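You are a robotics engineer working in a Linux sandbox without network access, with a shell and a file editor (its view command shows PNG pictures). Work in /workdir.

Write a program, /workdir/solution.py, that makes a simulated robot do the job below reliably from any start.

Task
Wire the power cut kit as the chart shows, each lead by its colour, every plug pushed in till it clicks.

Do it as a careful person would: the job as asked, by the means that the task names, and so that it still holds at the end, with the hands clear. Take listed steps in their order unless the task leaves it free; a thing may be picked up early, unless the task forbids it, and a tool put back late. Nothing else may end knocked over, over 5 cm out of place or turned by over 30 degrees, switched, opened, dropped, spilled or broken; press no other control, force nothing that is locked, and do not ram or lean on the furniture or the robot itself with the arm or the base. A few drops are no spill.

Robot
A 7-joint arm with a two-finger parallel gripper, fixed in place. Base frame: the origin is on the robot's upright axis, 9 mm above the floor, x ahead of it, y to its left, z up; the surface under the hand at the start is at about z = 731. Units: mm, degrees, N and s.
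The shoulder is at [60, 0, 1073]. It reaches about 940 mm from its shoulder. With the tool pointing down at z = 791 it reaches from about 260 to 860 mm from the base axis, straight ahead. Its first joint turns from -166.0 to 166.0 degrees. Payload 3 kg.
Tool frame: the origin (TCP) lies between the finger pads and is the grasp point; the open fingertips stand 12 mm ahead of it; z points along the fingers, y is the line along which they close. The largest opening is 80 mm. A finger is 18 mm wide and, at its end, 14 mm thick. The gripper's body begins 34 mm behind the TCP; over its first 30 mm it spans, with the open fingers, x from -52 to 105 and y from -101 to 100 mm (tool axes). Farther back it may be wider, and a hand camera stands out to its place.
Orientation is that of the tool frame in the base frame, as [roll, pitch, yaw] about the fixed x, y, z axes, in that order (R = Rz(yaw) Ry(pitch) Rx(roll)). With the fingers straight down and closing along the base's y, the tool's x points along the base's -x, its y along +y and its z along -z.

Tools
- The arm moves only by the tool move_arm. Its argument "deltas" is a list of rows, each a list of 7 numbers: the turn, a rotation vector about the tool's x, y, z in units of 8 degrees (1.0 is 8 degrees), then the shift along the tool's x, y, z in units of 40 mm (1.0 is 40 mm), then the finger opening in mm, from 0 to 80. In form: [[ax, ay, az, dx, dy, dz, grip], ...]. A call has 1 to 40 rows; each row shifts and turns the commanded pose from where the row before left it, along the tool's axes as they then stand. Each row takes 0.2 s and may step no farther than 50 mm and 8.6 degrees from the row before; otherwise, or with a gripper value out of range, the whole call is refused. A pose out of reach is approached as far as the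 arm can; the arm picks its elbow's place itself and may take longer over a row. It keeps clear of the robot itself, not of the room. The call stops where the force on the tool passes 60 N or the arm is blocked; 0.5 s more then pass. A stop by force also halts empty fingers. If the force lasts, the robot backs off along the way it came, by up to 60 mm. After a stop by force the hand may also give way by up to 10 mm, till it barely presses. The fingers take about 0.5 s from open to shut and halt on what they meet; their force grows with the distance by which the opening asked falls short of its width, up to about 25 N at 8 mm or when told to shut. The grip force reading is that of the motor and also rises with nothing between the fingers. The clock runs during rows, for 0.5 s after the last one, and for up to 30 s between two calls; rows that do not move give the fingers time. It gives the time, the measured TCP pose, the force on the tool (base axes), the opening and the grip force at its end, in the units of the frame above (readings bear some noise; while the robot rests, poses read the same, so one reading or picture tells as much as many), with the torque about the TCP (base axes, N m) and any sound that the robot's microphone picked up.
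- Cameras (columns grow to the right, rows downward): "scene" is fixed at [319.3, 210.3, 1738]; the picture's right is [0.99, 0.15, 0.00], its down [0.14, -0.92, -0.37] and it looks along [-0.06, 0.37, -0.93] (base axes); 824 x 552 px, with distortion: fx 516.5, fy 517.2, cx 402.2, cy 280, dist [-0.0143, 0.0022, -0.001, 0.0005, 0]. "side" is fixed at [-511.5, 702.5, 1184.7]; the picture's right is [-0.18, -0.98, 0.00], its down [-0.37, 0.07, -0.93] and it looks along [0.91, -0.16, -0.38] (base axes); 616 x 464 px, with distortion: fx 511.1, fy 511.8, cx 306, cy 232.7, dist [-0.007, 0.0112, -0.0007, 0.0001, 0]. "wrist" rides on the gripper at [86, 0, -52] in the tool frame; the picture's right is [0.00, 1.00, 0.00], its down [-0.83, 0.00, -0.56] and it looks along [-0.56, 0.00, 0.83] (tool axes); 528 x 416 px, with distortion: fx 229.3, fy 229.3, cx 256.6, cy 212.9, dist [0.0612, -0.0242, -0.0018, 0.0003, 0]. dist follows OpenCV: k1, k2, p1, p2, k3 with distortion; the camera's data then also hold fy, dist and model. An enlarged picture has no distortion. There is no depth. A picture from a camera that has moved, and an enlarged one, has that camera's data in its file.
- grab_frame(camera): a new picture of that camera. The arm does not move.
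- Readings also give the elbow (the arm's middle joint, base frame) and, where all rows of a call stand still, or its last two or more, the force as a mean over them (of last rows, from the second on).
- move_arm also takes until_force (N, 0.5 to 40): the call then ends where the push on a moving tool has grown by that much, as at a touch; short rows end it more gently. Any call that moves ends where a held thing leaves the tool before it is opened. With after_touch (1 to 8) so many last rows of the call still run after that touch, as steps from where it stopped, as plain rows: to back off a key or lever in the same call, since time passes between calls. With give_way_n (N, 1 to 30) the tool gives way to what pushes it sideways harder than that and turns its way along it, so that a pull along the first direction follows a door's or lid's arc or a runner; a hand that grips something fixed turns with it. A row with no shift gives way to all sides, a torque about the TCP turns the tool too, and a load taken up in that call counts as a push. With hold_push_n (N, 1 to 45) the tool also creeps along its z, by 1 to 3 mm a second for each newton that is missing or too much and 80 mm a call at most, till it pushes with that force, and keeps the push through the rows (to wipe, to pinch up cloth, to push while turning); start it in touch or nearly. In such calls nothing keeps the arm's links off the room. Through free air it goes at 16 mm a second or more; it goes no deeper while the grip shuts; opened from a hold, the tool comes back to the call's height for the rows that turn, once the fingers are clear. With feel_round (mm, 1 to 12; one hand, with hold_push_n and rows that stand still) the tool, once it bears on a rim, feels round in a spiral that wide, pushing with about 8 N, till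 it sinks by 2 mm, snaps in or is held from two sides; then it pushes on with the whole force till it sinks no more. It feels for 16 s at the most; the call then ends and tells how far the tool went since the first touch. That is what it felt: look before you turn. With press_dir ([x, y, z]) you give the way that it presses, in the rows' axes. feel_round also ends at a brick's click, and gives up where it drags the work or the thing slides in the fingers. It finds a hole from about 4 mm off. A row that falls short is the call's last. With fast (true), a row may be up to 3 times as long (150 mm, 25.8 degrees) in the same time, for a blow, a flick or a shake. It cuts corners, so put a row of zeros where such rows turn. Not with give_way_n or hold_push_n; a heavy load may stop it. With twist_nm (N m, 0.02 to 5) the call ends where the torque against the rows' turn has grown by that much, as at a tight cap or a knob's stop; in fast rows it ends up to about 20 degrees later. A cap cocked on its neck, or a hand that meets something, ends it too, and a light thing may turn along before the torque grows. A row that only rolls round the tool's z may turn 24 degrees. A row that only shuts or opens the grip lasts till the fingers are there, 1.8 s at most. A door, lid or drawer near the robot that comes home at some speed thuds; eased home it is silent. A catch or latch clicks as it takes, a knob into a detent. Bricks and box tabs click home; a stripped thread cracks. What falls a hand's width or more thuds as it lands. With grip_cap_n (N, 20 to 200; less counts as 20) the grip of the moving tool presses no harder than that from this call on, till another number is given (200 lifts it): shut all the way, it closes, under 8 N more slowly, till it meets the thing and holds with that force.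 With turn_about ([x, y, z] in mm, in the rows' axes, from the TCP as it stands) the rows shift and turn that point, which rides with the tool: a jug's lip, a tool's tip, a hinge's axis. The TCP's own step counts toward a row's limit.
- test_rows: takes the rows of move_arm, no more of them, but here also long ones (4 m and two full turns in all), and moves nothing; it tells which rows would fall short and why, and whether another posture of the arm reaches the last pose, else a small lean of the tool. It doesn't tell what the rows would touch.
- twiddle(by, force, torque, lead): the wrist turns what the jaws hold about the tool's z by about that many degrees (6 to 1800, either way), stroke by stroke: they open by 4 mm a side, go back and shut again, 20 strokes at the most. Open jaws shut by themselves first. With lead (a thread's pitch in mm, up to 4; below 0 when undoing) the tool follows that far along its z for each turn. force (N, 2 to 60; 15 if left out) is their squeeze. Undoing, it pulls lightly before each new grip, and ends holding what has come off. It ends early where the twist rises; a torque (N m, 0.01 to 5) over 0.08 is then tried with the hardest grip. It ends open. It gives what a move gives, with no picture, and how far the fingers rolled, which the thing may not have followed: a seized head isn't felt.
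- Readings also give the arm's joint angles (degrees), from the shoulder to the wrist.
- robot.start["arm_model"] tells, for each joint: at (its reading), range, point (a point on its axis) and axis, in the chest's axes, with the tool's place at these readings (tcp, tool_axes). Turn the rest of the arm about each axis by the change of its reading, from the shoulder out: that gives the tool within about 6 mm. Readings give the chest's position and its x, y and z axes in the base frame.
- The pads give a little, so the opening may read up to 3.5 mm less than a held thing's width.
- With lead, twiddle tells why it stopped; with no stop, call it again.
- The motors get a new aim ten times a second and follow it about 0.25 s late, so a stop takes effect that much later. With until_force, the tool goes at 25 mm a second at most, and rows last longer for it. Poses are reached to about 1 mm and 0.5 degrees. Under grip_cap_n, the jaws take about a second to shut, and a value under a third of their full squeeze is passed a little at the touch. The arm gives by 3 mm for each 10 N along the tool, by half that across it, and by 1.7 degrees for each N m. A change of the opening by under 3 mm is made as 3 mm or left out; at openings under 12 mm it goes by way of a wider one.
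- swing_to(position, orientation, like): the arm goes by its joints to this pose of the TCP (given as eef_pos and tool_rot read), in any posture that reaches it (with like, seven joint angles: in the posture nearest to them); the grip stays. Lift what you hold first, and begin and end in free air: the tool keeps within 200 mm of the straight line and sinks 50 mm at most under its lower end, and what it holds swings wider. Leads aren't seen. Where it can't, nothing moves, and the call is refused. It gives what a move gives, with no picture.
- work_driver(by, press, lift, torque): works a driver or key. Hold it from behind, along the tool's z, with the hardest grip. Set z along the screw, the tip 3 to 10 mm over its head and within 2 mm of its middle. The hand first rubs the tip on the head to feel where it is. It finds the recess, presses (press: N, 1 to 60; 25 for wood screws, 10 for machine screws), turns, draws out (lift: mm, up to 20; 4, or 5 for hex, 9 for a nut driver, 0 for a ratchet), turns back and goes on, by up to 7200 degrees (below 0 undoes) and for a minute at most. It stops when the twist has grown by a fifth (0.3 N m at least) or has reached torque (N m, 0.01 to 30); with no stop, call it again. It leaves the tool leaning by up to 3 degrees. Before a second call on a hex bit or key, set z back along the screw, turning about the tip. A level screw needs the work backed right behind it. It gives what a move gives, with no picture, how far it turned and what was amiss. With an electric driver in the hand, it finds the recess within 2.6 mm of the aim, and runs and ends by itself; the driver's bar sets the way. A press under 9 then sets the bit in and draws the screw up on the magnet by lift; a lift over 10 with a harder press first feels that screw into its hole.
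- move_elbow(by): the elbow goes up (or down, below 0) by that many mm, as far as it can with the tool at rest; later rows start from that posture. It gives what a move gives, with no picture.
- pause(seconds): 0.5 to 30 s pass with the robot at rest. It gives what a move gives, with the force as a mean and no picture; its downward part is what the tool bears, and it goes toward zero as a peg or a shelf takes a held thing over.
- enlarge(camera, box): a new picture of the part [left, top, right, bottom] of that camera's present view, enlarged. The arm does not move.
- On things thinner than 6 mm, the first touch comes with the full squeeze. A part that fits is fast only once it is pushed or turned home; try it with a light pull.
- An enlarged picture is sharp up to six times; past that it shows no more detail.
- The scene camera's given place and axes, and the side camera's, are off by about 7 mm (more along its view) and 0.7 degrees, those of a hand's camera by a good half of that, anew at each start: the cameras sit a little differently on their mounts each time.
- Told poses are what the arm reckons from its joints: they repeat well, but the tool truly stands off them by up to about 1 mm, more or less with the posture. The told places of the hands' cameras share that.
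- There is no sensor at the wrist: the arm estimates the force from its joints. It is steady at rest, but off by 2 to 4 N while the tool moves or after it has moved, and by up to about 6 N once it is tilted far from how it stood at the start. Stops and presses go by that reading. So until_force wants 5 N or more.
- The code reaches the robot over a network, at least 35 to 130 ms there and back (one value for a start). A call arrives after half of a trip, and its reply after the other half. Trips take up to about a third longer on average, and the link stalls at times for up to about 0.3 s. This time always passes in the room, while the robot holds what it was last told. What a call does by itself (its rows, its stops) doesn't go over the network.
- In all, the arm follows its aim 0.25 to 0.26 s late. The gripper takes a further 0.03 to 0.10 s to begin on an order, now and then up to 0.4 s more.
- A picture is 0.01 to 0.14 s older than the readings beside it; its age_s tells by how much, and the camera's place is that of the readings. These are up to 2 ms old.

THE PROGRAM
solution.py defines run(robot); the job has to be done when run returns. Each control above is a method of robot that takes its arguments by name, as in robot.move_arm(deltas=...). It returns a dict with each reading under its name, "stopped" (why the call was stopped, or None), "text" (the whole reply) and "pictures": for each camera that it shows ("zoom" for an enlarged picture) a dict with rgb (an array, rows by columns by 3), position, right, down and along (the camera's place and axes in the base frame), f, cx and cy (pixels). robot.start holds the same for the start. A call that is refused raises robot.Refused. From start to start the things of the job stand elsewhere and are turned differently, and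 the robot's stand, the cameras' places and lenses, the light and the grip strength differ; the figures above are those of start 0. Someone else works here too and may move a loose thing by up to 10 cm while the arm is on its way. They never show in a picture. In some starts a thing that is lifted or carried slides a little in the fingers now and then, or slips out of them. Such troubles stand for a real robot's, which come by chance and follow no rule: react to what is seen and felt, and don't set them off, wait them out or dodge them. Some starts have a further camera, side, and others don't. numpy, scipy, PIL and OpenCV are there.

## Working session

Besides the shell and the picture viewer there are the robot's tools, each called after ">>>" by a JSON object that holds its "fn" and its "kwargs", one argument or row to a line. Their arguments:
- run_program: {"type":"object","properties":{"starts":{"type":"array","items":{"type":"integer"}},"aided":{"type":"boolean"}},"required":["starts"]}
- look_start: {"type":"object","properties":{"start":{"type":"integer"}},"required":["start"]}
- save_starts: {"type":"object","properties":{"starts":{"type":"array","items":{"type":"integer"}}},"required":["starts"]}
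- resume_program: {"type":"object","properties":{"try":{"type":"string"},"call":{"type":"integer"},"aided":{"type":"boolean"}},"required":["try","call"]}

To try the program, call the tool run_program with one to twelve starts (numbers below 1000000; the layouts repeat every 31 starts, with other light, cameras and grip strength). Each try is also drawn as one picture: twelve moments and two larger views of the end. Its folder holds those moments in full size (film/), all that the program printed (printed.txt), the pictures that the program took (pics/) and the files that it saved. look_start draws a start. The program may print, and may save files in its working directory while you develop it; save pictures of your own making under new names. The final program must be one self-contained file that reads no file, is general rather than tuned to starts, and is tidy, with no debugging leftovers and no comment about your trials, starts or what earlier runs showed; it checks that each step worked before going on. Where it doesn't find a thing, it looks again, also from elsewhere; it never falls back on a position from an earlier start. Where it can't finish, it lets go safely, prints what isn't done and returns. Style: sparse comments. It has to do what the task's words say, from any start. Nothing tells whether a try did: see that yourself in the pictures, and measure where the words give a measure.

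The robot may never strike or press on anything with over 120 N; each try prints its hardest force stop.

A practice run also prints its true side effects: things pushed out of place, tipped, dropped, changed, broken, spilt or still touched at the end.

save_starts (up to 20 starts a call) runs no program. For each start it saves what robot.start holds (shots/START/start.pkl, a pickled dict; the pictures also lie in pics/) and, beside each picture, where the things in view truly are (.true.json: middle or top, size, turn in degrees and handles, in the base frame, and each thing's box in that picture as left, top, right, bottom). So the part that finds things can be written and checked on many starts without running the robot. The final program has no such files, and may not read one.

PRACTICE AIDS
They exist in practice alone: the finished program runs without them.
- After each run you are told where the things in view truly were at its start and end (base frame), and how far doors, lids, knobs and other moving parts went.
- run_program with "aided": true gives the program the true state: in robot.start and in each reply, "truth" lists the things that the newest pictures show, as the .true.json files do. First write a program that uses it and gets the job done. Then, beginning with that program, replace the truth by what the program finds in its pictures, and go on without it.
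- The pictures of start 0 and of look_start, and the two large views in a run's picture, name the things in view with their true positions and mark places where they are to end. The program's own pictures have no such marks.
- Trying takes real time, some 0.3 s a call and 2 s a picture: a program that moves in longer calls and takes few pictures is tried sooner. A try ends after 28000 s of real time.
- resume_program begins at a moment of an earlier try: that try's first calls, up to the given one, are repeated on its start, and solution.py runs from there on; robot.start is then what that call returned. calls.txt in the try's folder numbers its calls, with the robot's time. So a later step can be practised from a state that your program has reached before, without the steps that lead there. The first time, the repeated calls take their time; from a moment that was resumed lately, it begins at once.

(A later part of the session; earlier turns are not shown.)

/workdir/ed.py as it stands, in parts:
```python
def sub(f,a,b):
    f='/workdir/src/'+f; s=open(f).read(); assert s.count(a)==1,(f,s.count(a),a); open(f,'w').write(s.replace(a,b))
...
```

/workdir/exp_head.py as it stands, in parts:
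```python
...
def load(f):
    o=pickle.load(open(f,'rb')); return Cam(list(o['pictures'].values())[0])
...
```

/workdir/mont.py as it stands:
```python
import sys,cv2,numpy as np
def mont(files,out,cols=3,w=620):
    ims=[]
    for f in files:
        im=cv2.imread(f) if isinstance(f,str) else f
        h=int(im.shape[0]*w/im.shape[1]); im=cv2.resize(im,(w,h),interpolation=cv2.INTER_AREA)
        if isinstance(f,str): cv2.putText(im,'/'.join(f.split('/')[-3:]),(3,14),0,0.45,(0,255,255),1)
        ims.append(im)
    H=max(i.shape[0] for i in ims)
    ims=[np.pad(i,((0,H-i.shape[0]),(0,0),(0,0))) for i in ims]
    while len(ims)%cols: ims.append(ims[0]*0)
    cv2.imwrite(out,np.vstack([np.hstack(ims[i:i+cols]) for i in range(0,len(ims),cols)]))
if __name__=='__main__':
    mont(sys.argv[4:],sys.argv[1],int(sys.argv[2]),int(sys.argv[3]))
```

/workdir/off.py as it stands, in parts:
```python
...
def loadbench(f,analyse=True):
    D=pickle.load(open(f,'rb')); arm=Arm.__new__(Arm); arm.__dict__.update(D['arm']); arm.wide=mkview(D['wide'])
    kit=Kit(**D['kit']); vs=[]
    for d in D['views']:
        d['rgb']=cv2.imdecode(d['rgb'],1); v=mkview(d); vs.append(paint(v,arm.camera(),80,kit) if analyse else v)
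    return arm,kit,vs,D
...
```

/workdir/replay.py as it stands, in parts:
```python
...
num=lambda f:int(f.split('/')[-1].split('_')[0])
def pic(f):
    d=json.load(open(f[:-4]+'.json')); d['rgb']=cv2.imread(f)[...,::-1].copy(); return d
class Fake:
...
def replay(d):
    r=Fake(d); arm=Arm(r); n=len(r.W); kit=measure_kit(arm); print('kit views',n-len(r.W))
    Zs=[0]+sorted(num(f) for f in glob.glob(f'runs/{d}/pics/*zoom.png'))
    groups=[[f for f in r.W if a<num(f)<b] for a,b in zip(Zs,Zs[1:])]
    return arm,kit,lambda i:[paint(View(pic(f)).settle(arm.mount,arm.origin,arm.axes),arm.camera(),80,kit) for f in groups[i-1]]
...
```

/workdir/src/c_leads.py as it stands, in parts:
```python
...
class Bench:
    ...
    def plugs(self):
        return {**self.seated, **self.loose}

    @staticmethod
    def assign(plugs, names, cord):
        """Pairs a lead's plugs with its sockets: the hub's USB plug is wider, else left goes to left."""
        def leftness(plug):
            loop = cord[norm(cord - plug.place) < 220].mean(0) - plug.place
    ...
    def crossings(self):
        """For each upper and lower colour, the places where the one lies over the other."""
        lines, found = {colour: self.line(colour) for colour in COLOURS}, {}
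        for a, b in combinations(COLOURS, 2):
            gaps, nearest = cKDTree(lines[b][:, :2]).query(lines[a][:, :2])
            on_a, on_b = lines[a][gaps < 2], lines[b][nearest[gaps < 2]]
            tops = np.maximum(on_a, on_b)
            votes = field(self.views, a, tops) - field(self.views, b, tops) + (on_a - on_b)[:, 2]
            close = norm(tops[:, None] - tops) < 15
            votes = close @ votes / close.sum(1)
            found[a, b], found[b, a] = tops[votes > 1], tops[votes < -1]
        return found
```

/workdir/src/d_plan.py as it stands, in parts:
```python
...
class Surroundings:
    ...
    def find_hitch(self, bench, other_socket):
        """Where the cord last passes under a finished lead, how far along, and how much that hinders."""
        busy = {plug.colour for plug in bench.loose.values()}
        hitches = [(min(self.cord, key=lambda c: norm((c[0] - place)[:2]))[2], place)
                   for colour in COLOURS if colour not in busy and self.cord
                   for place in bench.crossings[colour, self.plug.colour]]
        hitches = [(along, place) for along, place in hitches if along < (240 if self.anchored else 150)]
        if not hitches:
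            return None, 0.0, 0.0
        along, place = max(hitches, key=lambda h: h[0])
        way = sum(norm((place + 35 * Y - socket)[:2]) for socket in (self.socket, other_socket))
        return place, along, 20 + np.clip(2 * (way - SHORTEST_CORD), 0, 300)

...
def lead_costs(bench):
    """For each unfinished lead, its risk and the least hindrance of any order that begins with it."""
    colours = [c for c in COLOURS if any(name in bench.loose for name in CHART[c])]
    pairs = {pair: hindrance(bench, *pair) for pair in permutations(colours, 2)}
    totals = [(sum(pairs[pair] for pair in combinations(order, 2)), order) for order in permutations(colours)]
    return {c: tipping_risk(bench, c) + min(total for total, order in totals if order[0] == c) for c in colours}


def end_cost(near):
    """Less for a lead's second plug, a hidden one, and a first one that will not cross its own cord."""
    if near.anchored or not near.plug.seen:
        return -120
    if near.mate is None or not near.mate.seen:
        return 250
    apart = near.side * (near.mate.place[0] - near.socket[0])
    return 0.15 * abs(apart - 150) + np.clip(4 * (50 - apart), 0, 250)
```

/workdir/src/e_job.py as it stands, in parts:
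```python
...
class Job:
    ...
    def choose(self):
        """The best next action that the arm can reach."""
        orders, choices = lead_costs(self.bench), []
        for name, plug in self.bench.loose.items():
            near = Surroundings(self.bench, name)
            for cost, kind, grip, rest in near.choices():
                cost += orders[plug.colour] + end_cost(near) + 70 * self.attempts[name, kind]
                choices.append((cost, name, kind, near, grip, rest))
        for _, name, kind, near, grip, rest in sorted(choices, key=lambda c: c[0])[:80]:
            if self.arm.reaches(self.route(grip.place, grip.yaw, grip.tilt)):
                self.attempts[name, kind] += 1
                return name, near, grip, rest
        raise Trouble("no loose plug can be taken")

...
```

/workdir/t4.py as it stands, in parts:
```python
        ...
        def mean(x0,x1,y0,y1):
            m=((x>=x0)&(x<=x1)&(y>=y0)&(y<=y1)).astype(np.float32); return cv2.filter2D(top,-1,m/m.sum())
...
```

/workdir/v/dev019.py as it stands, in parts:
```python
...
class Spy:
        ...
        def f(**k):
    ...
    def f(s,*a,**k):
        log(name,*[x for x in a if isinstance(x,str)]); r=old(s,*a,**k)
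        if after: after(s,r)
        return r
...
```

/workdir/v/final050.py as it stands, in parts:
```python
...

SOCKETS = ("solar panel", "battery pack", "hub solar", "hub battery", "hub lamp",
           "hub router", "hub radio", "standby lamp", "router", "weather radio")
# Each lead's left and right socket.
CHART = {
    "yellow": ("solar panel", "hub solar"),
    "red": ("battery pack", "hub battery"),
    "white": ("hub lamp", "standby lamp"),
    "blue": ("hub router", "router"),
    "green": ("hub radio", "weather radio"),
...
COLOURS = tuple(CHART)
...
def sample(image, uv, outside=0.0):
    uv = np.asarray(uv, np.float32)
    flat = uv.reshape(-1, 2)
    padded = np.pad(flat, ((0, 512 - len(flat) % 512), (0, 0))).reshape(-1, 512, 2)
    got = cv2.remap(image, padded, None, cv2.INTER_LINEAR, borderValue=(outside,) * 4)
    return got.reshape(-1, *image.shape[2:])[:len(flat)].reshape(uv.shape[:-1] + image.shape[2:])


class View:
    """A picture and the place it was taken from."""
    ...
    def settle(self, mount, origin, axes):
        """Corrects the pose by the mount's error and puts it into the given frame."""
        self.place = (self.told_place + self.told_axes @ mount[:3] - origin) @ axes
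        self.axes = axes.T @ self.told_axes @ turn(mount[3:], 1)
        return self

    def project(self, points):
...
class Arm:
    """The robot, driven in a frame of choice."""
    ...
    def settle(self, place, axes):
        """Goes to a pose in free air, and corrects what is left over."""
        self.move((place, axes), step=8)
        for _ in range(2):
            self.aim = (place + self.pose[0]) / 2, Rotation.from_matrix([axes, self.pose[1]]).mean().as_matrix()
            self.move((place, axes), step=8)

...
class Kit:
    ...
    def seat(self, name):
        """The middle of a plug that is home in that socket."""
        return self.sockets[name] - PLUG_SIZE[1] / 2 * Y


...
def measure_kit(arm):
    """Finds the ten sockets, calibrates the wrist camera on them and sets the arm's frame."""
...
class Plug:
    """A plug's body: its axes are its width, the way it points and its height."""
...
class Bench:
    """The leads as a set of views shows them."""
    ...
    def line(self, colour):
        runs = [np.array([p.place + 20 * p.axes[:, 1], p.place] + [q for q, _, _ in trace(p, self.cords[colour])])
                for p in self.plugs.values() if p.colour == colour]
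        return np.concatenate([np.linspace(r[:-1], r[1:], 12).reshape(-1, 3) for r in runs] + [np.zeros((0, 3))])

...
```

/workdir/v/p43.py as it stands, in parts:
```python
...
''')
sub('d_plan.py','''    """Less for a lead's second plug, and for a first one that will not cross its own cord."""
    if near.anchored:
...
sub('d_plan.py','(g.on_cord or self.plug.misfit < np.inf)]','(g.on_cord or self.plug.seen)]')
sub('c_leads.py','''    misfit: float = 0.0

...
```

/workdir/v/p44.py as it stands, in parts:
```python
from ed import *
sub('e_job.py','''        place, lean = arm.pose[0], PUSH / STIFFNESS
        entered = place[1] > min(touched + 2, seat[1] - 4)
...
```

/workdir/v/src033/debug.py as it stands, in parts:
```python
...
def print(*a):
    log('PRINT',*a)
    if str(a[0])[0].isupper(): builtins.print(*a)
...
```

>>> {"fn": "run_program", "kwargs": {
  "starts": [399,400,401,403,404,406,407,418,422,414,417,436]
}}

```text
start 399: the program ran to its end; ended at 796 s after 529 calls; force stops 0; side effects: none; picture: runs/050_start399/film.png
truly, at the start (base frame, mm): yellow lead middle [174.0, 482.0, 758.0]; yellow plug middle [182.0, 591.0, 755.0], turned -49.0 degrees; yellow plug middle [265.0, 513.0, 755.0], turned -8.0 degrees; red lead middle [77.0, 563.0, 754.0]; red plug middle [61.0, 673.0, 755.0], turned -43.0 degrees; red plug middle [214.0, 580.0, 755.0], turned -60.0 degrees; white lead middle [348.0, 357.0, 754.0]; white plug middle [391.0, 456.0, 755.0], turned -55.0 degrees; white plug middle [457.0, 366.0, 755.0], turned -52.0 degrees; blue lead middle [332.0, 423.0, 752.0]; blue plug middle [381.0, 520.0, 755.0], turned -51.0 degrees; blue plug middle [423.0, 450.0, 755.0], turned -39.0 degrees; green lead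 middle [519.0, 223.0, 753.0]; green plug middle [504.0, 337.0, 755.0], turned -14.0 degrees; green plug middle [631.0, 262.0, 756.0], turned -43.0 degrees
truly, at the end (base frame, mm): yellow lead middle [226.0, 587.0, 773.0]; yellow plug middle [193.0, 712.0, 787.0], turned -37.0 degrees; yellow plug middle [357.0, 582.0, 787.0], turned -37.0 degrees; red lead middle [281.0, 528.0, 772.0]; red plug middle [278.0, 644.0, 787.0], turned -37.0 degrees; red plug middle [388.0, 559.0, 787.0], turned -37.0 degrees; white lead middle [428.0, 419.0, 769.0]; white plug middle [419.0, 535.0, 787.0], turned -37.0 degrees; white plug middle [544.0, 440.0, 787.0], turned -37.0 degrees; blue lead middle [473.0, 388.0, 774.0]; blue plug middle [450.0, 511.0, 787.0], turned -37.0 degrees; blue plug middle [599.0, 398.0, 787.0], turned -37.0 degrees; green lead middle [528.0, 356.0, 776.0]; green plug middle [481.0, 487.0, 787.0], turned -37.0 degrees; green plug middle [665.0, 339.0, 791.0], turned -39.0 degrees
All ten plugs have clicked home.

start 400: the program ran to its end; ended at 902 s after 600 calls; force stops 0; side effects: none; picture: runs/050_start400/film.png
truly, at the start (base frame, mm): yellow lead middle [280.0, 538.0, 745.0]; yellow plug middle [244.0, 644.0, 747.0], turned -15.0 degrees; yellow plug middle [364.0, 612.0, 747.0], turned -15.0 degrees; red lead middle [23.0, 745.0, 744.0]; red plug middle [120.0, 750.0, 747.0], turned -116.0 degrees; red plug middle [108.0, 704.0, 747.0], turned -86.0 degrees; white lead middle [327.0, 441.0, 746.0]; white plug middle [294.0, 559.0, 748.0], turned -35.0 degrees; white plug middle [443.0, 479.0, 747.0], turned -20.0 degrees; blue lead middle [299.0, 540.0, 744.0]; blue plug middle [322.0, 652.0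, 747.0], turned -46.0 degrees; blue plug middle [407.0, 561.0, 747.0], turned -43.0 degrees; green lead middle [566.0, 377.0, 744.0]; green plug middle [583.0, 464.0, 747.0], turned -58.0 degrees; green plug middle [689.0, 408.0, 747.0], turned -52.0 degrees
truly, at the end (base frame, mm): yellow lead middle [182.0, 705.0, 766.0]; yellow plug middle [143.0, 830.0, 781.0], turned -33.0 degrees; yellow plug middle [310.0, 718.0, 781.0], turned -34.0 degrees; red lead middle [236.0, 659.0, 761.0]; red plug middle [232.0, 770.0, 780.0], turned -33.0 degrees; red plug middle [345.0, 695.0, 781.0], turned -34.0 degrees; white lead middle [399.0, 554.0, 761.0]; white plug middle [380.0, 672.0, 781.0], turned -34.0 degrees; white plug middle [511.0, 585.0, 781.0], turned -33.0 degrees; blue lead middle [441.0, 531.0, 765.0]; blue plug middle [415.0, 649.0, 781.0], turned -33.0 degrees; blue plug middle [568.0, 548.0, 781.0], turned -34.0 degrees; green lead middle [501.0, 499.0, 770.0]; green plug middle [450.0, 625.0, 781.0], turned -33.0 degrees; green plug middle [641.0, 496.0, 782.0], turned -37.0 degrees
the lead caught on something
All ten plugs have clicked home.

start 401: the program ran to its end; ended at 816 s after 542 calls; force stops 0; side effects: none; picture: runs/050_start401/film.png
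truly, at the start (base frame, mm): yellow lead middle [273.0, 386.0, 736.0]; yellow plug middle [271.0, 485.0, 738.0], turned -43.0 degrees; yellow plug middle [370.0, 445.0, 738.0], turned -25.0 degrees; red lead middle [60.0, 576.0, 735.0]; red plug middle [84.0, 696.0, 738.0], turned -39.0 degrees; red plug middle [178.0, 571.0, 738.0], turned -72.0 degrees; white lead middle [507.0, 254.0, 736.0]; white plug middle [466.0, 335.0, 738.0], turned -22.0 degrees; white plug middle [596.0, 347.0, 738.0], turned -12.0 degrees; blue lead middle [357.0, 381.0, 735.0]; blue plug middle [364.0, 470.0, 738.0], turned -50.0 degrees; blue plug middle [449.0, 444.0, 738.0], turned -18.0 degrees; green lead middle [545.0, 261.0, 735.0]; green plug middle [495.0, 359.0, 738.0], turned -11.0 degrees; green plug middle [655.0, 333.0, 738.0], turned -35.0 degrees
truly, at the end (base frame, mm): yellow lead middle [239.0, 575.0, 755.0]; yellow plug middle [207.0, 700.0, 771.0], turned -36.0 degrees; yellow plug middle [368.0, 580.0, 772.0], turned -37.0 degrees; red lead middle [294.0, 523.0, 752.0]; red plug middle [292.0, 637.0, 772.0], turned -37.0 degrees; red plug middle [401.0, 555.0, 772.0], turned -37.0 degrees; white lead middle [452.0, 415.0, 754.0]; white plug middle [435.0, 530.0, 771.0], turned -37.0 degrees; white plug middle [561.0, 436.0, 771.0], turned -37.0 degrees; blue lead middle [488.0, 385.0, 757.0]; blue plug middle [469.0, 505.0, 772.0], turned -36.0 degrees; blue plug middle [615.0, 396.0, 772.0], turned -37.0 degrees; green lead middle [551.0, 351.0, 758.0]; green plug middle [502.0, 479.0, 772.0], turned -35.0 degrees; green plug middle [689.0, 341.0, 770.0], turned -39.0 degrees
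All ten plugs have clicked home.

start 403: the program ran to its end; ended at 1000 s after 672 calls; force stops 0; side effects: none; picture: runs/050_start403/film.png
truly, at the start (base frame, mm): yellow lead middle [208.0, 512.0, 733.0]; yellow plug middle [171.0, 588.0, 737.0], turned -22.0 degrees; yellow plug middle [274.0, 617.0, 737.0], turned -17.0 degrees; red lead middle [7.0, 710.0, 733.0]; red plug middle [27.0, 778.0, 737.0], turned -71.0 degrees; red plug middle [124.0, 761.0, 737.0], turned -46.0 degrees; white lead middle [378.0, 451.0, 736.0]; white plug middle [379.0, 553.0, 737.0], turned -30.0 degrees; white plug middle [468.0, 514.0, 737.0], turned -31.0 degrees; blue lead middle [363.0, 454.0, 735.0]; blue plug middle [294.0, 548.0, 737.0], turned 0.0 degrees; blue plug middle [451.0, 543.0, 737.0], turned -19.0 degrees; green lead middle [465.0, 334.0, 733.0]; green plug middle [497.0, 438.0, 737.0], turned -60.0 degrees; green plug middle [590.0, 321.0, 736.0], turned -68.0 degrees
truly, at the end (base frame, mm): yellow lead middle [193.0, 640.0, 755.0]; yellow plug middle [152.0, 765.0, 770.0], turned -32.0 degrees; yellow plug middle [320.0, 655.0, 770.0], turned -33.0 degrees; red lead middle [249.0, 593.0, 753.0]; red plug middle [241.0, 706.0, 771.0], turned -33.0 degrees; red plug middle [355.0, 632.0, 770.0], turned -33.0 degrees; white lead middle [417.0, 491.0, 756.0]; white plug middle [391.0, 609.0, 770.0], turned -33.0 degrees; white plug middle [522.0, 524.0, 770.0], turned -33.0 degrees; blue lead middle [462.0, 463.0, 755.0]; blue plug middle [426.0, 587.0, 770.0], turned -33.0 degrees; blue plug middle [579.0, 487.0, 771.0], turned -33.0 degrees; green lead middle [519.0, 439.0, 758.0]; green plug middle [461.0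, 563.0, 771.0], turned -32.0 degrees; green plug middle [658.0, 438.0, 768.0], turned -35.0 degrees
All ten plugs have clicked home.

start 404: the program ran to its end; ended at 824 s after 587 calls; force stops 0; side effects: none; picture: runs/050_start404/film.png
truly, at the start (base frame, mm): yellow lead middle [256.0, 537.0, 744.0]; yellow plug middle [248.0, 668.0, 747.0], turned -8.0 degrees; yellow plug middle [317.0, 575.0, 747.0], turned 3.0 degrees; red lead middle [25.0, 670.0, 744.0]; red plug middle [69.0, 774.0, 747.0], turned -54.0 degrees; red plug middle [108.0, 695.0, 747.0], turned -25.0 degrees; white lead middle [410.0, 423.0, 746.0]; white plug middle [451.0, 514.0, 747.0], turned -67.0 degrees; white plug middle [518.0, 436.0, 747.0], turned -41.0 degrees; blue lead middle [406.0, 469.0, 744.0]; blue plug middle [369.0, 574.0, 747.0], turned -14.0 degrees; blue plug middle [489.0, 543.0, 747.0], turned -14.0 degrees; green lead middle [729.0, 291.0, 744.0]; green plug middle [712.0, 387.0, 747.0], turned -35.0 degrees; green plug middle [838.0, 353.0, 748.0], turned -36.0 degrees
truly, at the end (base frame, mm): yellow lead middle [264.0, 673.0, 763.0]; yellow plug middle [228.0, 800.0, 779.0], turned -36.0 degrees; yellow plug middle [395.0, 673.0, 779.0], turned -36.0 degrees; red lead middle [318.0, 620.0, 761.0]; red plug middle [315.0, 733.0, 779.0], turned -36.0 degrees; red plug middle [427.0, 650.0, 779.0], turned -36.0 degrees; white lead middle [479.0, 511.0, 762.0]; white plug middle [458.0, 627.0, 779.0], turned -36.0 degrees; white plug middle [585.0, 535.0, 779.0], turned -36.0 degrees; blue lead middle [514.0, 484.0, 763.0]; blue plug middle [490.0, 604.0, 779.0], turned -36.0 degrees; blue plug middle [641.0, 494.0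, 779.0], turned -36.0 degrees; green lead middle [571.0, 449.0, 771.0]; green plug middle [521.0, 581.0, 779.0], turned -36.0 degrees; green plug middle [708.0, 436.0, 784.0], turned -37.0 degrees
All ten plugs have clicked home.

start 406: the program ran to its end; ended at 958 s after 609 calls; force stops 0; side effects: none; picture: runs/050_start406/film.png
truly, at the start (base frame, mm): yellow lead middle [434.0, 498.0, 735.0]; yellow plug middle [519.0, 570.0, 738.0], turned -83.0 degrees; yellow plug middle [533.0, 447.0, 738.0], turned -83.0 degrees; red lead middle [248.0, 720.0, 735.0]; red plug middle [326.0, 793.0, 738.0], turned -78.0 degrees; red plug middle [352.0, 693.0, 738.0], turned -77.0 degrees; white lead middle [608.0, 278.0, 735.0]; white plug middle [643.0, 382.0, 738.0], turned -47.0 degrees; white plug middle [705.0, 308.0, 738.0], turned -44.0 degrees; blue lead middle [495.0, 405.0, 736.0]; blue plug middle [486.0, 508.0, 738.0], turned -36.0 degrees; blue plug middle [617.0, 444.0, 738.0], turned -46.0 degrees; green lead middle [624.0, 270.0, 736.0]; green plug middle [727.0, 330.0, 738.0], turned -113.0 degrees; green plug middle [698.0, 200.0, 739.0], turned -74.0 degrees
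truly, at the end (base frame, mm): yellow lead middle [456.0, 609.0, 755.0]; yellow plug middle [466.0, 740.0, 770.0], turned -56.0 degrees; yellow plug middle [579.0, 567.0, 770.0], turned -57.0 degrees; red lead middle [489.0, 541.0, 753.0]; red plug middle [525.0, 649.0, 770.0], turned -56.0 degrees; red plug middle [601.0, 534.0, 770.0], turned -57.0 degrees; white lead middle [602.0, 382.0, 755.0]; white plug middle [624.0, 500.0, 770.0], turned -56.0 degrees; white plug middle [711.0, 370.0, 771.0], turned -56.0 degrees; blue lead middle [627.0, 345.0, 752.0]; blue plug middle [646.0, 467.0, 770.0], turned -56.0 degrees; blue plug middle [749.0, 313.0, 770.0], turned -57.0 degrees; green lead middle [670.0, 293.0, 756.0]; green plug middle [668.0, 434.0, 770.0], turned -56.0 degrees; green plug middle [791.0, 235.0, 775.0], turned -57.0 degrees
All ten plugs have clicked home.

start 407: the program ran to its end; ended at 843 s after 543 calls; force stops 0; side effects: none; picture: runs/050_start407/film.png
truly, at the start (base frame, mm): yellow lead middle [323.0, 467.0, 753.0]; yellow plug middle [311.0, 600.0, 754.0], turned -38.0 degrees; yellow plug middle [458.0, 450.0, 754.0], turned -66.0 degrees; red lead middle [249.0, 565.0, 751.0]; red plug middle [240.0, 676.0, 754.0], turned -29.0 degrees; red plug middle [348.0, 616.0, 754.0], turned -29.0 degrees; white lead middle [462.0, 345.0, 751.0]; white plug middle [534.0, 430.0, 754.0], turned -74.0 degrees; white plug middle [568.0, 311.0, 754.0], turned -74.0 degrees; blue lead middle [514.0, 393.0, 752.0]; blue plug middle [520.0, 520.0, 754.0], turned -31.0 degrees; blue plug middle [643.0, 379.0, 754.0], turned -69.0 degrees; green lead middle [747.0, 27.0, 751.0]; green plug middle [708.0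, 133.0, 754.0], turned 1.0 degrees; green plug middle [799.0, 105.0, 754.0], turned 4.0 degrees
truly, at the end (base frame, mm): yellow lead middle [430.0, 544.0, 771.0]; yellow plug middle [422.0, 677.0, 787.0], turned -50.0 degrees; yellow plug middle [555.0, 518.0, 787.0], turned -50.0 degrees; red lead middle [468.0, 482.0, 770.0]; red plug middle [492.0, 593.0, 787.0], turned -49.0 degrees; red plug middle [581.0, 488.0, 787.0], turned -50.0 degrees; white lead middle [591.0, 341.0, 768.0]; white plug middle [606.0, 457.0, 786.0], turned -50.0 degrees; white plug middle [709.0, 338.0, 787.0], turned -49.0 degrees; blue lead middle [628.0, 304.0, 768.0]; blue plug middle [632.0, 427.0, 787.0], turned -49.0 degrees; blue plug middle [753.0, 286.0, 787.0], turned -50.0 degrees; green lead middle [680.0, 259.0, 777.0]; green plug middle [658.0, 396.0, 787.0], turned -49.0 degrees; green plug middle [812.0, 215.0, 787.0], turned -49.0 degrees
All ten plugs have clicked home.

start 418: the program ran to its end; ended at 953 s after 611 calls; force stops 0; side effects: none; picture: runs/050_start418/film.png
truly, at the start (base frame, mm): yellow lead middle [280.0, 541.0, 738.0]; yellow plug middle [368.0, 609.0, 741.0], turned -86.0 degrees; yellow plug middle [375.0, 484.0, 740.0], turned -86.0 degrees; red lead middle [241.0, 610.0, 738.0]; red plug middle [243.0, 720.0, 740.0], turned -35.0 degrees; red plug middle [347.0, 651.0, 740.0], turned -37.0 degrees; white lead middle [569.0, 201.0, 737.0]; white plug middle [556.0, 309.0, 740.0], turned -23.0 degrees; white plug middle [658.0, 261.0, 740.0], turned -8.0 degrees; blue lead middle [465.0, 427.0, 737.0]; blue plug middle [471.0, 527.0, 740.0], turned -57.0 degrees; blue plug middle [601.0, 430.0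, 740.0], turned -80.0 degrees; green lead middle [633.0, 64.0, 736.0]; green plug middle [689.0, 153.0, 740.0], turned -57.0 degrees; green plug middle [720.0, 92.0, 741.0], turned -61.0 degrees
truly, at the end (base frame, mm): yellow lead middle [377.0, 583.0, 758.0]; yellow plug middle [371.0, 712.0, 772.0], turned -49.0 degrees; yellow plug middle [505.0, 554.0, 772.0], turned -49.0 degrees; red lead middle [420.0, 516.0, 754.0]; red plug middle [441.0, 629.0, 772.0], turned -49.0 degrees; red plug middle [531.0, 524.0, 772.0], turned -50.0 degrees; white lead middle [556.0, 367.0, 752.0]; white plug middle [557.0, 493.0, 771.0], turned -48.0 degrees; white plug middle [660.0, 375.0, 772.0], turned -49.0 degrees; blue lead middle [577.0, 345.0, 754.0]; blue plug middle [583.0, 463.0, 772.0], turned -50.0 degrees; blue plug middle [704.0, 323.0, 772.0], turned -49.0 degrees; green lead middle [628.0, 295.0, 762.0]; green plug middle [609.0, 433.0, 772.0], turned -49.0 degrees; green plug middle [758.0, 251.0, 777.0], turned -49.0 degrees
All ten plugs have clicked home.

start 422: the program ran to its end; ended at 3392 s after 2196 calls; force stops 0; side effects: none; picture: runs/050_start422/film.png
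truly, at the start (base frame, mm): yellow lead middle [334.0, 359.0, 750.0]; yellow plug middle [354.0, 433.0, 752.0], turned -61.0 degrees; yellow plug middle [460.0, 380.0, 752.0], turned -74.0 degrees; red lead middle [169.0, 655.0, 748.0]; red plug middle [198.0, 788.0, 751.0], turned -42.0 degrees; red plug middle [290.0, 603.0, 751.0], turned -79.0 degrees; white lead middle [507.0, 226.0, 748.0]; white plug middle [515.0, 308.0, 751.0], turned -48.0 degrees; white plug middle [557.0, 309.0, 751.0], turned 11.0 degrees; blue lead middle [328.0, 374.0, 749.0]; blue plug middle [399.0, 464.0, 751.0], turned -68.0 degrees; blue plug middle [433.0, 347.0, 752.0], turned -70.0 degrees; green lead middle [642.0, 98.0, 748.0]; green plug middle [603.0, 201.0, 751.0], turned 1.0 degrees; green plug middle [700.0, 181.0, 752.0], turned -1.0 degrees
truly, at the end (base frame, mm): yellow lead middle [363.0, 559.0, 777.0]; yellow plug middle [303.0, 698.0, 783.0], turned -47.0 degrees; yellow plug middle [434.0, 518.0, 754.0], turned -26.0 degrees; red lead middle [356.0, 508.0, 764.0]; red plug middle [370.0, 614.0, 783.0], turned -51.0 degrees; red plug middle [456.0, 506.0, 782.0], turned -52.0 degrees; white lead middle [462.0, 360.0, 763.0]; white plug middle [481.0, 475.0, 782.0], turned -51.0 degrees; white plug middle [580.0, 353.0, 783.0], turned -52.0 degrees; blue lead middle [447.0, 417.0, 782.0]; blue plug middle [505.0, 444.0, 784.0], turned -55.0 degrees; blue plug middle [431.0, 362.0, 754.0], turned 73.0 degrees; green lead middle [542.0, 274.0, 774.0]; green plug middle [531.0, 413.0, 783.0], turned -51.0 degrees; green plug middle [672.0, 226.0, 788.0], turned -53.0 degrees
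the fingers met something
the lead caught on something
the lead caught on something
the lead caught on something
the lead caught on something
the fingers met something
the yellow plug has moved
the fingers met something
the fingers met something
the yellow plug has moved
the yellow plug has moved
the fingers met something
the lead caught on something
the lead caught on something
the lead caught on something
the lead caught on something
the lead caught on something
the lead caught on something
the lead caught on something
the lead caught on something
the lead caught on something
the lead caught on something
the lead caught on something
the lead caught on something
the lead caught on something
the lead caught on something
the lead caught on something
the lead caught on something
the lead caught on something
the lead caught on something
the lead caught on something
the lead caught on something
the lead caught on something
the lead caught on something
the lead caught on something
the lead slipped out of the fingers
the lead caught on something
the lead caught on something
the lead caught on something
the lead caught on something
the blue lead has moved
the lead caught on something
the lead caught on something
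the lead caught on something
the lead caught on something
the lead caught on something
the lead caught on something
the yellow lead is not between the fingers
the fingers met something
the yellow lead is not between the fingers
Not plugged in: hub solar, router

start 414: the program ran to its end; ended at 718 s after 471 calls; force stops 0; side effects: none; picture: runs/050_start414/film.png
truly, at the start (base frame, mm): yellow lead middle [430.0, 369.0, 747.0]; yellow plug middle [400.0, 457.0, 750.0], turned -35.0 degrees; yellow plug middle [545.0, 440.0, 750.0], turned -37.0 degrees; red lead middle [361.0, 529.0, 747.0]; red plug middle [344.0, 647.0, 750.0], turned -40.0 degrees; red plug middle [495.0, 540.0, 750.0], turned -54.0 degrees; white lead middle [572.0, 267.0, 748.0]; white plug middle [658.0, 334.0, 750.0], turned -105.0 degrees; white plug middle [662.0, 222.0, 750.0], turned -57.0 degrees; blue lead middle [534.0, 234.0, 747.0]; blue plug middle [482.0, 329.0, 750.0], turned 3.0 degrees; blue plug middle [618.0, 319.0, 750.0], turned -6.0 degrees; green lead middle [747.0, 21.0, 747.0]; green plug middle [762.0, 137.0, 750.0], turned -48.0 degrees; green plug middle [876.0, 14.0, 751.0], turned -61.0 degrees
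truly, at the end (base frame, mm): yellow lead middle [465.0, 480.0, 770.0]; yellow plug middle [477.0, 609.0, 784.0], turned -56.0 degrees; yellow plug middle [589.0, 441.0, 784.0], turned -56.0 degrees; red lead middle [500.0, 412.0, 768.0]; red plug middle [536.0, 520.0, 784.0], turned -56.0 degrees; red plug middle [612.0, 407.0, 784.0], turned -56.0 degrees; white lead middle [615.0, 254.0, 764.0]; white plug middle [635.0, 372.0, 784.0], turned -56.0 degrees; white plug middle [723.0, 242.0, 784.0], turned -56.0 degrees; blue lead middle [636.0, 220.0, 767.0]; blue plug middle [658.0, 337.0, 784.0], turned -55.0 degrees; blue plug middle [760.0, 185.0, 784.0], turned -57.0 degrees; green lead middle [680.0, 165.0, 771.0]; green plug middle [681.0, 303.0, 784.0], turned -55.0 degrees; green plug middle [805.0, 109.0, 787.0], turned -57.0 degrees
All ten plugs have clicked home.

start 417: the program ran to its end; ended at 1124 s after 746 calls; force stops 0; side effects: none; picture: runs/050_start417/film.png
truly, at the start (base frame, mm): yellow lead middle [278.0, 365.0, 735.0]; yellow plug middle [205.0, 459.0, 739.0], turned 25.0 degrees; yellow plug middle [354.0, 454.0, 740.0], turned -14.0 degrees; red lead middle [101.0, 567.0, 736.0]; red plug middle [147.0, 684.0, 739.0], turned -43.0 degrees; red plug middle [174.0, 588.0, 739.0], turned -19.0 degrees; white lead middle [389.0, 374.0, 736.0]; white plug middle [463.0, 491.0, 739.0], turned -38.0 degrees; white plug middle [476.0, 327.0, 739.0], turned -74.0 degrees; blue lead middle [302.0, 429.0, 736.0]; blue plug middle [284.0, 539.0, 739.0], turned -24.0 degrees; blue plug middle [397.0, 489.0, 739.0], turned -25.0 degrees; green lead middle [436.0, 276.0, 737.0]; green plug middle [477.0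, 376.0, 739.0], turned -64.0 degrees; green plug middle [555.0, 263.0, 739.0], turned -64.0 degrees
truly, at the end (base frame, mm): yellow lead middle [181.0, 592.0, 758.0]; yellow plug middle [141.0, 715.0, 773.0], turned -32.0 degrees; yellow plug middle [311.0, 607.0, 773.0], turned -33.0 degrees; red lead middle [241.0, 545.0, 752.0]; red plug middle [231.0, 657.0, 773.0], turned -32.0 degrees; red plug middle [346.0, 584.0, 772.0], turned -32.0 degrees; white lead middle [401.0, 452.0, 754.0]; white plug middle [381.0, 562.0, 773.0], turned -32.0 degrees; white plug middle [514.0, 478.0, 773.0], turned -33.0 degrees; blue lead middle [441.0, 424.0, 756.0]; blue plug middle [417.0, 540.0, 773.0], turned -32.0 degrees; blue plug middle [571.0, 441.0, 773.0], turned -33.0 degrees; green lead middle [512.0, 392.0, 760.0]; green plug middle [452.0, 517.0, 773.0], turned -31.0 degrees; green plug middle [650.0, 393.0, 771.0], turned -33.0 degrees
the lead caught on something
the white plug has moved
All ten plugs have clicked home.

start 436: the program ran to its end; ended at 898 s after 605 calls; force stops 0; side effects: none; picture: runs/050_start436/film.png
truly, at the start (base frame, mm): yellow lead middle [270.0, 598.0, 746.0]; yellow plug middle [252.0, 695.0, 749.0], turned -36.0 degrees; yellow plug middle [357.0, 668.0, 749.0], turned -7.0 degrees; red lead middle [31.0, 600.0, 734.0]; red plug middle [51.0, 729.0, 749.0], turned -18.0 degrees; red plug middle [129.0, 600.0, 751.0], turned -45.0 degrees; white lead middle [584.0, 405.0, 746.0]; white plug middle [642.0, 526.0, 749.0], turned -41.0 degrees; white plug middle [650.0, 410.0, 749.0], turned -24.0 degrees; blue lead middle [481.0, 412.0, 746.0]; blue plug middle [464.0, 521.0, 749.0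], turned -8.0 degrees; blue plug middle [512.0, 477.0, 749.0], turned 27.0 degrees; green lead middle [739.0, 242.0, 746.0]; green plug middle [673.0, 305.0, 749.0], turned 19.0 degrees; green plug middle [743.0, 353.0, 749.0], turned 18.0 degrees
truly, at the end (base frame, mm): yellow lead middle [265.0, 655.0, 765.0]; yellow plug middle [230.0, 780.0, 781.0], turned -35.0 degrees; yellow plug middle [397.0, 655.0, 781.0], turned -36.0 degrees; red lead middle [319.0, 602.0, 761.0]; red plug middle [317.0, 714.0, 781.0], turned -36.0 degrees; red plug middle [429.0, 632.0, 780.0], turned -36.0 degrees; white lead middle [474.0, 492.0, 766.0]; white plug middle [461.0, 609.0, 781.0], turned -35.0 degrees; white plug middle [589.0, 518.0, 780.0], turned -36.0 degrees; blue lead middle [519.0, 467.0, 761.0]; blue plug middle [493.0, 586.0, 781.0], turned -35.0 degrees; blue plug middle [644.0, 477.0, 781.0], turned -36.0 degrees; green lead middle [585.0, 434.0, 770.0]; green plug middle [525.0, 563.0, 781.0], turned -35.0 degrees; green plug middle [718.0, 422.0, 781.0], turned -36.0 degrees
All ten plugs have clicked home.
```

>>> {"fn": "save_starts", "kwargs": {
  "starts": [422]
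}}

```text
shots/422: start.pkl, pics/000_scene.true.json, pics/000_wrist.true.json, pics/000_side.true.json
```

```bash
cd /workdir; cat > ortho.py <<'E'
# ortho.py run x0 x1 steps... -> v/a.jpg top views before those steps
from replay import *
d=sys.argv[1]; r=Fake(d); arm=Arm(r); kit=measure_kit(arm)
Zs=[0]+sorted(num(f) for f in glob.glob(f'runs/{d}/pics/*zoom.png'))
groups=[[f for f in r.W if a<num(f)<b] for a,b in zip(Zs,Zs[1:])]
x0,x1=int(sys.argv[2]),int(sys.argv[3]); ims=[]
G=np.stack(np.meshgrid(np.arange(x0,x1,1.),np.arange(30,-260,-1.),[5.]),-1)[:,:,0]
for i in map(int,sys.argv[4:]):
    vs=[View(pic(f)).settle(arm.mount,arm.origin,arm.axes) for f in groups[i-1][:9]]; vs=[v for v in vs if v.place[1]>-240]
    k=np.argmin([abs(G[...,0]-v.place[0]) for v in vs],0); im=np.zeros(G.shape,np.uint8)
    for j,v in enumerate(vs): im[k==j]=sample(v.rgb,v.project(G))[k==j]
    im=im[...,::-1].copy(); cv2.putText(im,str(i),(5,280),0,0.7,(0,255,255),2); ims.append(im)
mont(ims,'v/a.jpg',4,480)
E
python3 ortho.py 050_start422 -340 340 1 2 3 4 5 6 7 8 9 10 11 12 13 14 15 16 18 20 24 30
```

```text
(no output)
```

View /workdir/v/a.jpg

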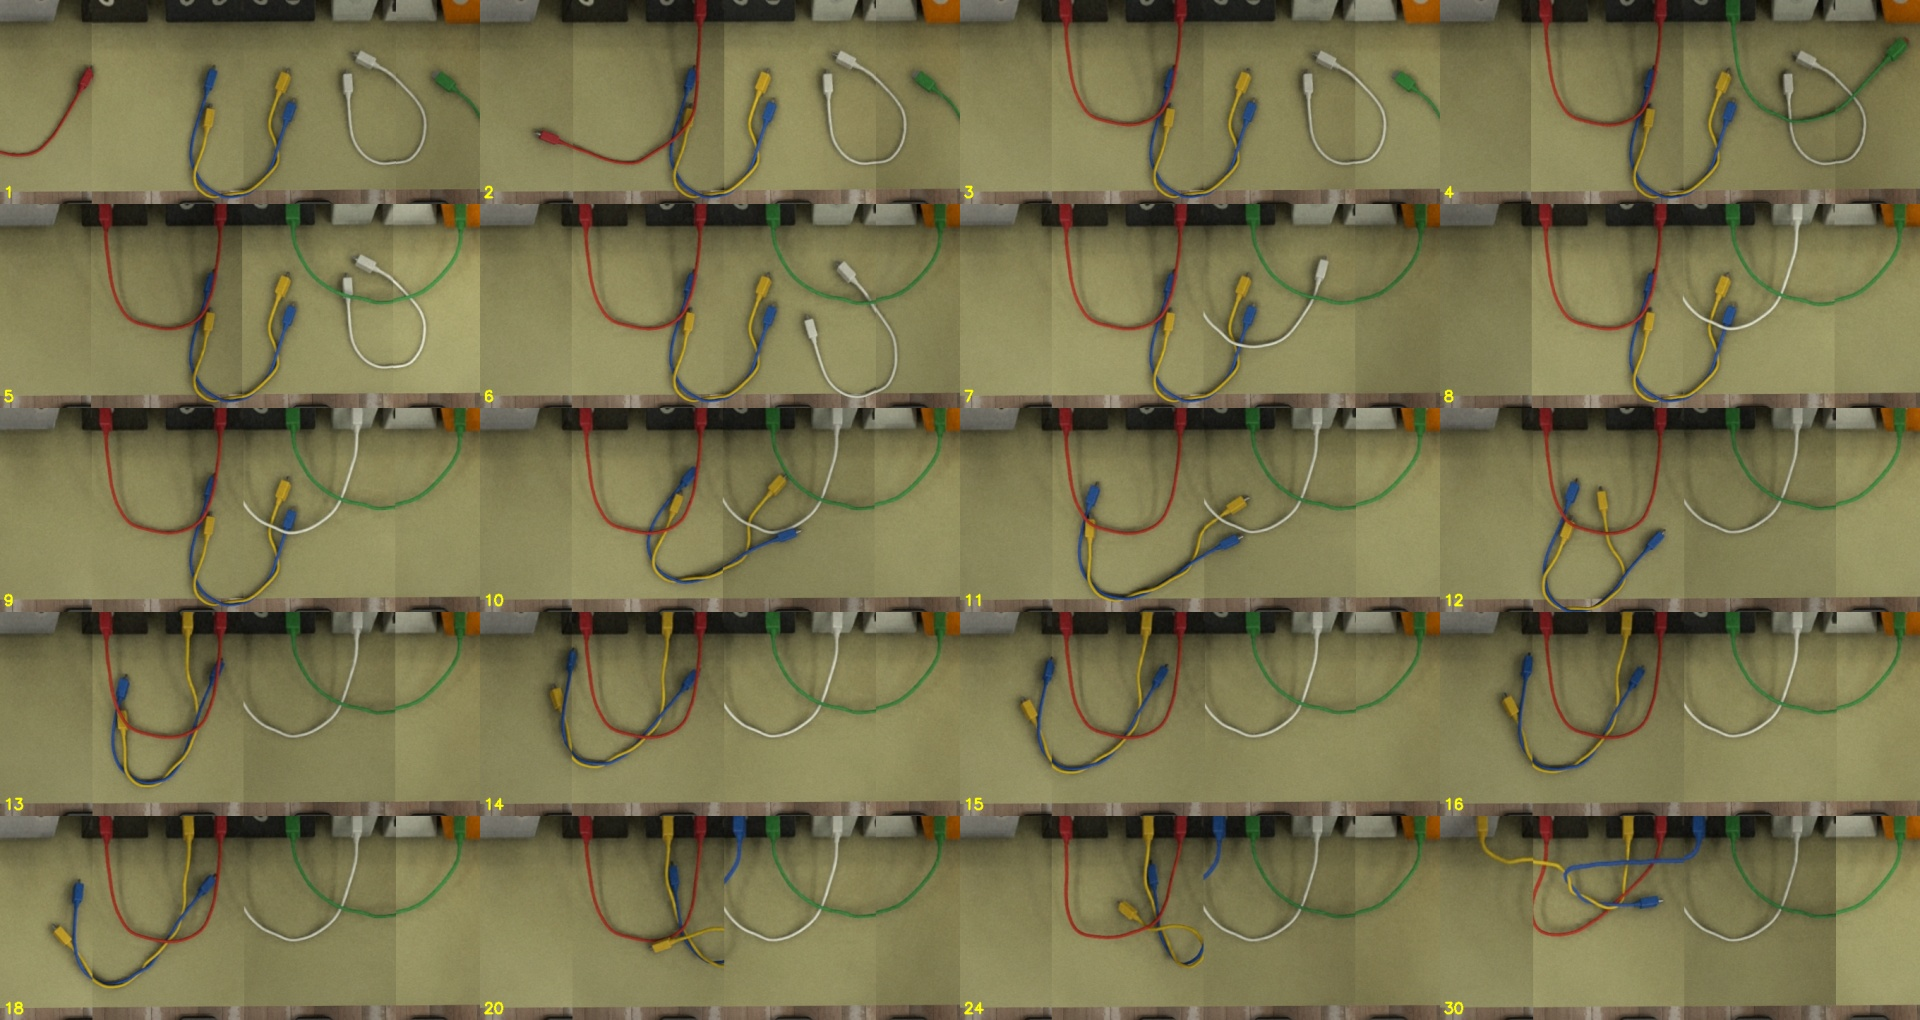

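```bash
cd /workdir && nproc && cat > t24.py <<'E'
from off import *
from multiprocessing import Pool
def one(f):
    try:
        arm,kit,vs,D=loadbench(f); b=Bench(vs,kit,set()); c=b.crossings; s=int(f.split('start')[1].split('/')[0]); out=[]
        for a,d in combinations(COLOURS,2):
            g=cKDTree(b.line(d)[:,:2]).query(b.line(a)[:,:2])[0]
            if (len(c[a,d]) and len(c[d,a])) or (g<9).mean()>0.3: out.append('%s%s %d/%d %.2f'%(a[0],d[0],len(c[a,d]),len(c[d,a]),(g<9).mean()))
        return s%31,s,out
    except Exception as e: return -1,f,[repr(e)[:40]]
R=sorted(Pool(3).map(one,sum([glob.glob(f'runs/{r}_*/bench01.pkl') for r in('019','020','023','027','043')],[])),key=str)
print(sorted({r[0] for r in R}))
for r in R:
    if r[2]: print(r)
E
timeout 570 python3 t24.py; python3 summ.py 019 | grep "^19>"; python3 summ.py 027 | grep "^329"
```

```text
2
[0, 1, 2, 3, 4, 5, 6, 7, 8, 9, 10, 11, 12, 13, 14, 15, 16, 18, 19, 20, 21, 23, 24, 25, 26, 27, 28, 29, 30]
(15, 15, ['yr 15/7 0.12'])
(19, 19, ['yb 19/18 0.48'])
(19, 329, ['yb 20/12 0.51'])
(30, 154, ['wb 20/6 0.18'])
(30, 402, ['wb 20/8 0.20'])
19>  1:gL+ 2:gR+~ 3:rR+ 4:rL+~ 5:yLC177 6:yLD67 7:wLD33 8:wL+~ 9:wR+ 10:yLT 11:yL+ 12:yRD126 13:yR+ 14:bR!short!snag!short!snag 15:bRT!moved~ 16:bRT 17:bL+(v19,10) 18:bRC199 19:bRC26 20:bR+ chk10 OK 1083s
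329>  1:gL+ 2:gR---+ 3:rR+ 4:rL+ 5:wLD34 6:wL+~ 7:wR+ 8:yLC181~ 9:bR+ 10:yL+(v19,10) 11:bLC83~ 12:bLD44 13:bL+(v19,10) 15:yRT!moved 16:yRD149 17:yR+ chk10 OK 992s
```

```bash
cd /workdir && cat > t25.py <<'E'
from replay import *
def rep(b,lazy=None):
    out=[]; busy=[c for c in COLOURS if any(n in b.loose for n in CHART[c])]
    for a,d in combinations(busy,2):
        la,ld=b.line(a),b.line(d); g=(cKDTree(ld).query(la)[0]<9).sum()/12*8
        if g>70:
            if lazy: b.views=lazy()
            c=b.crossings; out.append('%s%s %d/%d %dmm'%(a[0],d[0],len(c[a,d]),len(c[d,a]),g))
    return out
if sys.argv[1]=='a':
    arm,kit,get=replay('050_start422'); S={'battery pack','hub battery','hub lamp','standby lamp','hub radio','weather radio'}
    for i in (1,9,10,11,12,13,14,16,18): print(i,rep(Bench(get(i),kit,set() if i==1 else S|({'hub solar'} if i>12 else set()))),flush=True)
else:
  n=0
  for f in sorted(glob.glob('runs/043_*/bench*.pkl')+glob.glob('runs/02[37]_*/bench*.pkl')):
    D=pickle.load(open(f,'rb')); b=Bench.__new__(Bench); b.cords=D['cords']; b.loose={k:Plug(**p) for k,p in D['loose'].items()}; kit=Kit(**D['kit'])
    b.seated={k:Plug([c for c in CHART if k in CHART[c]][0],kit.seat(k),0.) for k in D['seated']}; n+=1
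    o=rep(b,lambda:loadbench(f)[2])
    if o: print(f[5:],o,flush=True)
  print(n)
E
(timeout 560 python3 t25.py a > v/o1.txt 2>&1 & timeout 560 python3 t25.py b > v/o2.txt 2>&1; wait); cat v/o1.txt v/o2.txt
```

```text
kit views 10
1 ['yb 18/15 263mm']
9 ['yb 15/18 260mm']
10 ['yb 21/17 240mm']
11 ['yb 25/8 192mm']
12 ['yb 27/10 204mm']
13 ['yb 19/4 164mm']
14 ['yb 13/14 191mm']
16 ['yb 29/22 247mm']
18 ['yb 15/14 182mm']
023_start126/bench08.pkl ['wg 0/16 82mm']
023_start173/bench04.pkl ['yr 0/0 91mm']
023_start181/bench02.pkl ['yb 0/0 91mm']
023_start181/bench03.pkl ['yb 0/0 94mm']
023_start181/bench04.pkl ['yb 0/0 96mm']
023_start181/bench05.pkl ['yb 0/0 90mm']
023_start181/bench06.pkl ['yb 0/0 92mm']
023_start181/bench07.pkl ['yb 0/0 96mm']
023_start186/bench01.pkl ['wb 0/8 82mm']
023_start186/bench02.pkl ['wb 0/8 88mm']
023_start186/bench03.pkl ['wb 0/9 89mm']
023_start186/bench04.pkl ['wb 0/0 87mm']
023_start186/bench05.pkl ['wb 0/0 88mm']
023_start186/bench06.pkl ['wb 0/0 87mm']
023_start186/bench07.pkl ['wb 0/0 86mm']
023_start186/bench08.pkl ['wb 0/0 88mm']
023_start186/bench09.pkl ['wb 0/0 84mm']
023_start186/bench13.pkl ['wb 32/0 85mm']
023_start186/bench14.pkl ['wb 26/0 76mm']
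027_start329/bench01.pkl ['yb 20/12 258mm']
027_start329/bench02.pkl ['yb 18/14 269mm']
027_start329/bench03.pkl ['yb 45/12 336mm']
027_start329/bench04.pkl ['yb 22/8 210mm']
027_start329/bench05.pkl ['yb 18/14 264mm']
027_start329/bench06.pkl ['yb 19/11 246mm']
027_start329/bench07.pkl ['yb 20/12 249mm']
027_start329/bench08.pkl ['yb 22/13 239mm']
027_start336/bench02.pkl ['yb 0/0 91mm']
027_start336/bench03.pkl ['yb 0/0 89mm']
027_start336/bench04.pkl ['yb 0/0 89mm']
027_start336/bench05.pkl ['yb 0/0 95mm']
027_start336/bench06.pkl ['yb 0/0 93mm']
027_start336/bench07.pkl ['yb 0/0 90mm']
043_start386/bench01.pkl ['wb 0/0 94mm']
043_start386/bench02.pkl ['wb 0/0 73mm']
043_start386/bench03.pkl ['wb 0/0 77mm']
043_start386/bench04.pkl ['wb 0/0 71mm']
043_start386/bench08.pkl ['wb 0/17 122mm']
043_start402/bench01.pkl ['wb 20/8 112mm']
043_start402/bench02.pkl ['wb 20/9 106mm']
043_start402/bench03.pkl ['wb 20/8 110mm']
043_start402/bench04.pkl ['wb 18/8 103mm']
043_start402/bench05.pkl ['wb 21/9 120mm']
043_start402/bench06.pkl ['wb 17/8 104mm']
043_start402/bench07.pkl ['wb 18/9 104mm']
043_start402/bench08.pkl ['wb 18/10 104mm']
043_start402/bench09.pkl ['wb 17/8 108mm']
043_start402/bench10.pkl ['wb 19/7 98mm']
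043_start405/bench08.pkl ['wg 0/0 102mm']
356
```

```bash
cd /workdir && cat > v/p45.py <<'E'
from ed import *
sub('c_leads.py','''        return {**self.seated, **self.loose}
''','''        return {**self.seated, **self.loose}

    @property
    def unfinished(self):
        return [colour for colour, names in CHART.items() if self.loose.keys() & names]
''')
sub('c_leads.py','''tops[votes < -1]
        return found
''','''tops[votes < -1]
        return found

    def twisted(self, a, b):
        """Whether two leads are wound round each other over a long stretch."""
        return (len(self.crossings[a, b]) and len(self.crossings[b, a])
                and (cKDTree(self.line(b)).query(self.line(a))[0] < 9).sum() > 200)
''')
sub('d_plan.py','''        busy = {plug.colour for plug in bench.loose.values()}
''','')
sub('d_plan.py','colour not in busy and','colour not in bench.unfinished and')
sub('d_plan.py','''    colours = [c for c in COLOURS if any(name in bench.loose for name in CHART[c])]
''','''    colours = bench.unfinished
''')
sub('d_plan.py','''def end_cost(near):''','''def waiting_plugs(bench):
    """A twisted pair is first drawn apart by its outer plugs; these are the inner ones."""
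    return {name for a, b in combinations(bench.unfinished, 2) if bench.twisted(a, b)
            for name in (CHART[a][1], CHART[b][0])}


def end_cost(near):''')
sub('e_job.py','''        orders, choices = lead_costs(self.bench), []
''','''        orders, waiting, choices = lead_costs(self.bench), waiting_plugs(self.bench), []
''')
sub('e_job.py','''end_cost(near) + 70 * self''','''end_cost(near) + 400 * (name in waiting) + 70 * self''')
E
PYTHONPATH=. python3 v/p45.py && ./build.sh && python3 v/unused.py | head -3 && ./build.sh src/debug.py
```

```text
unused []
attrs set()
long []
```

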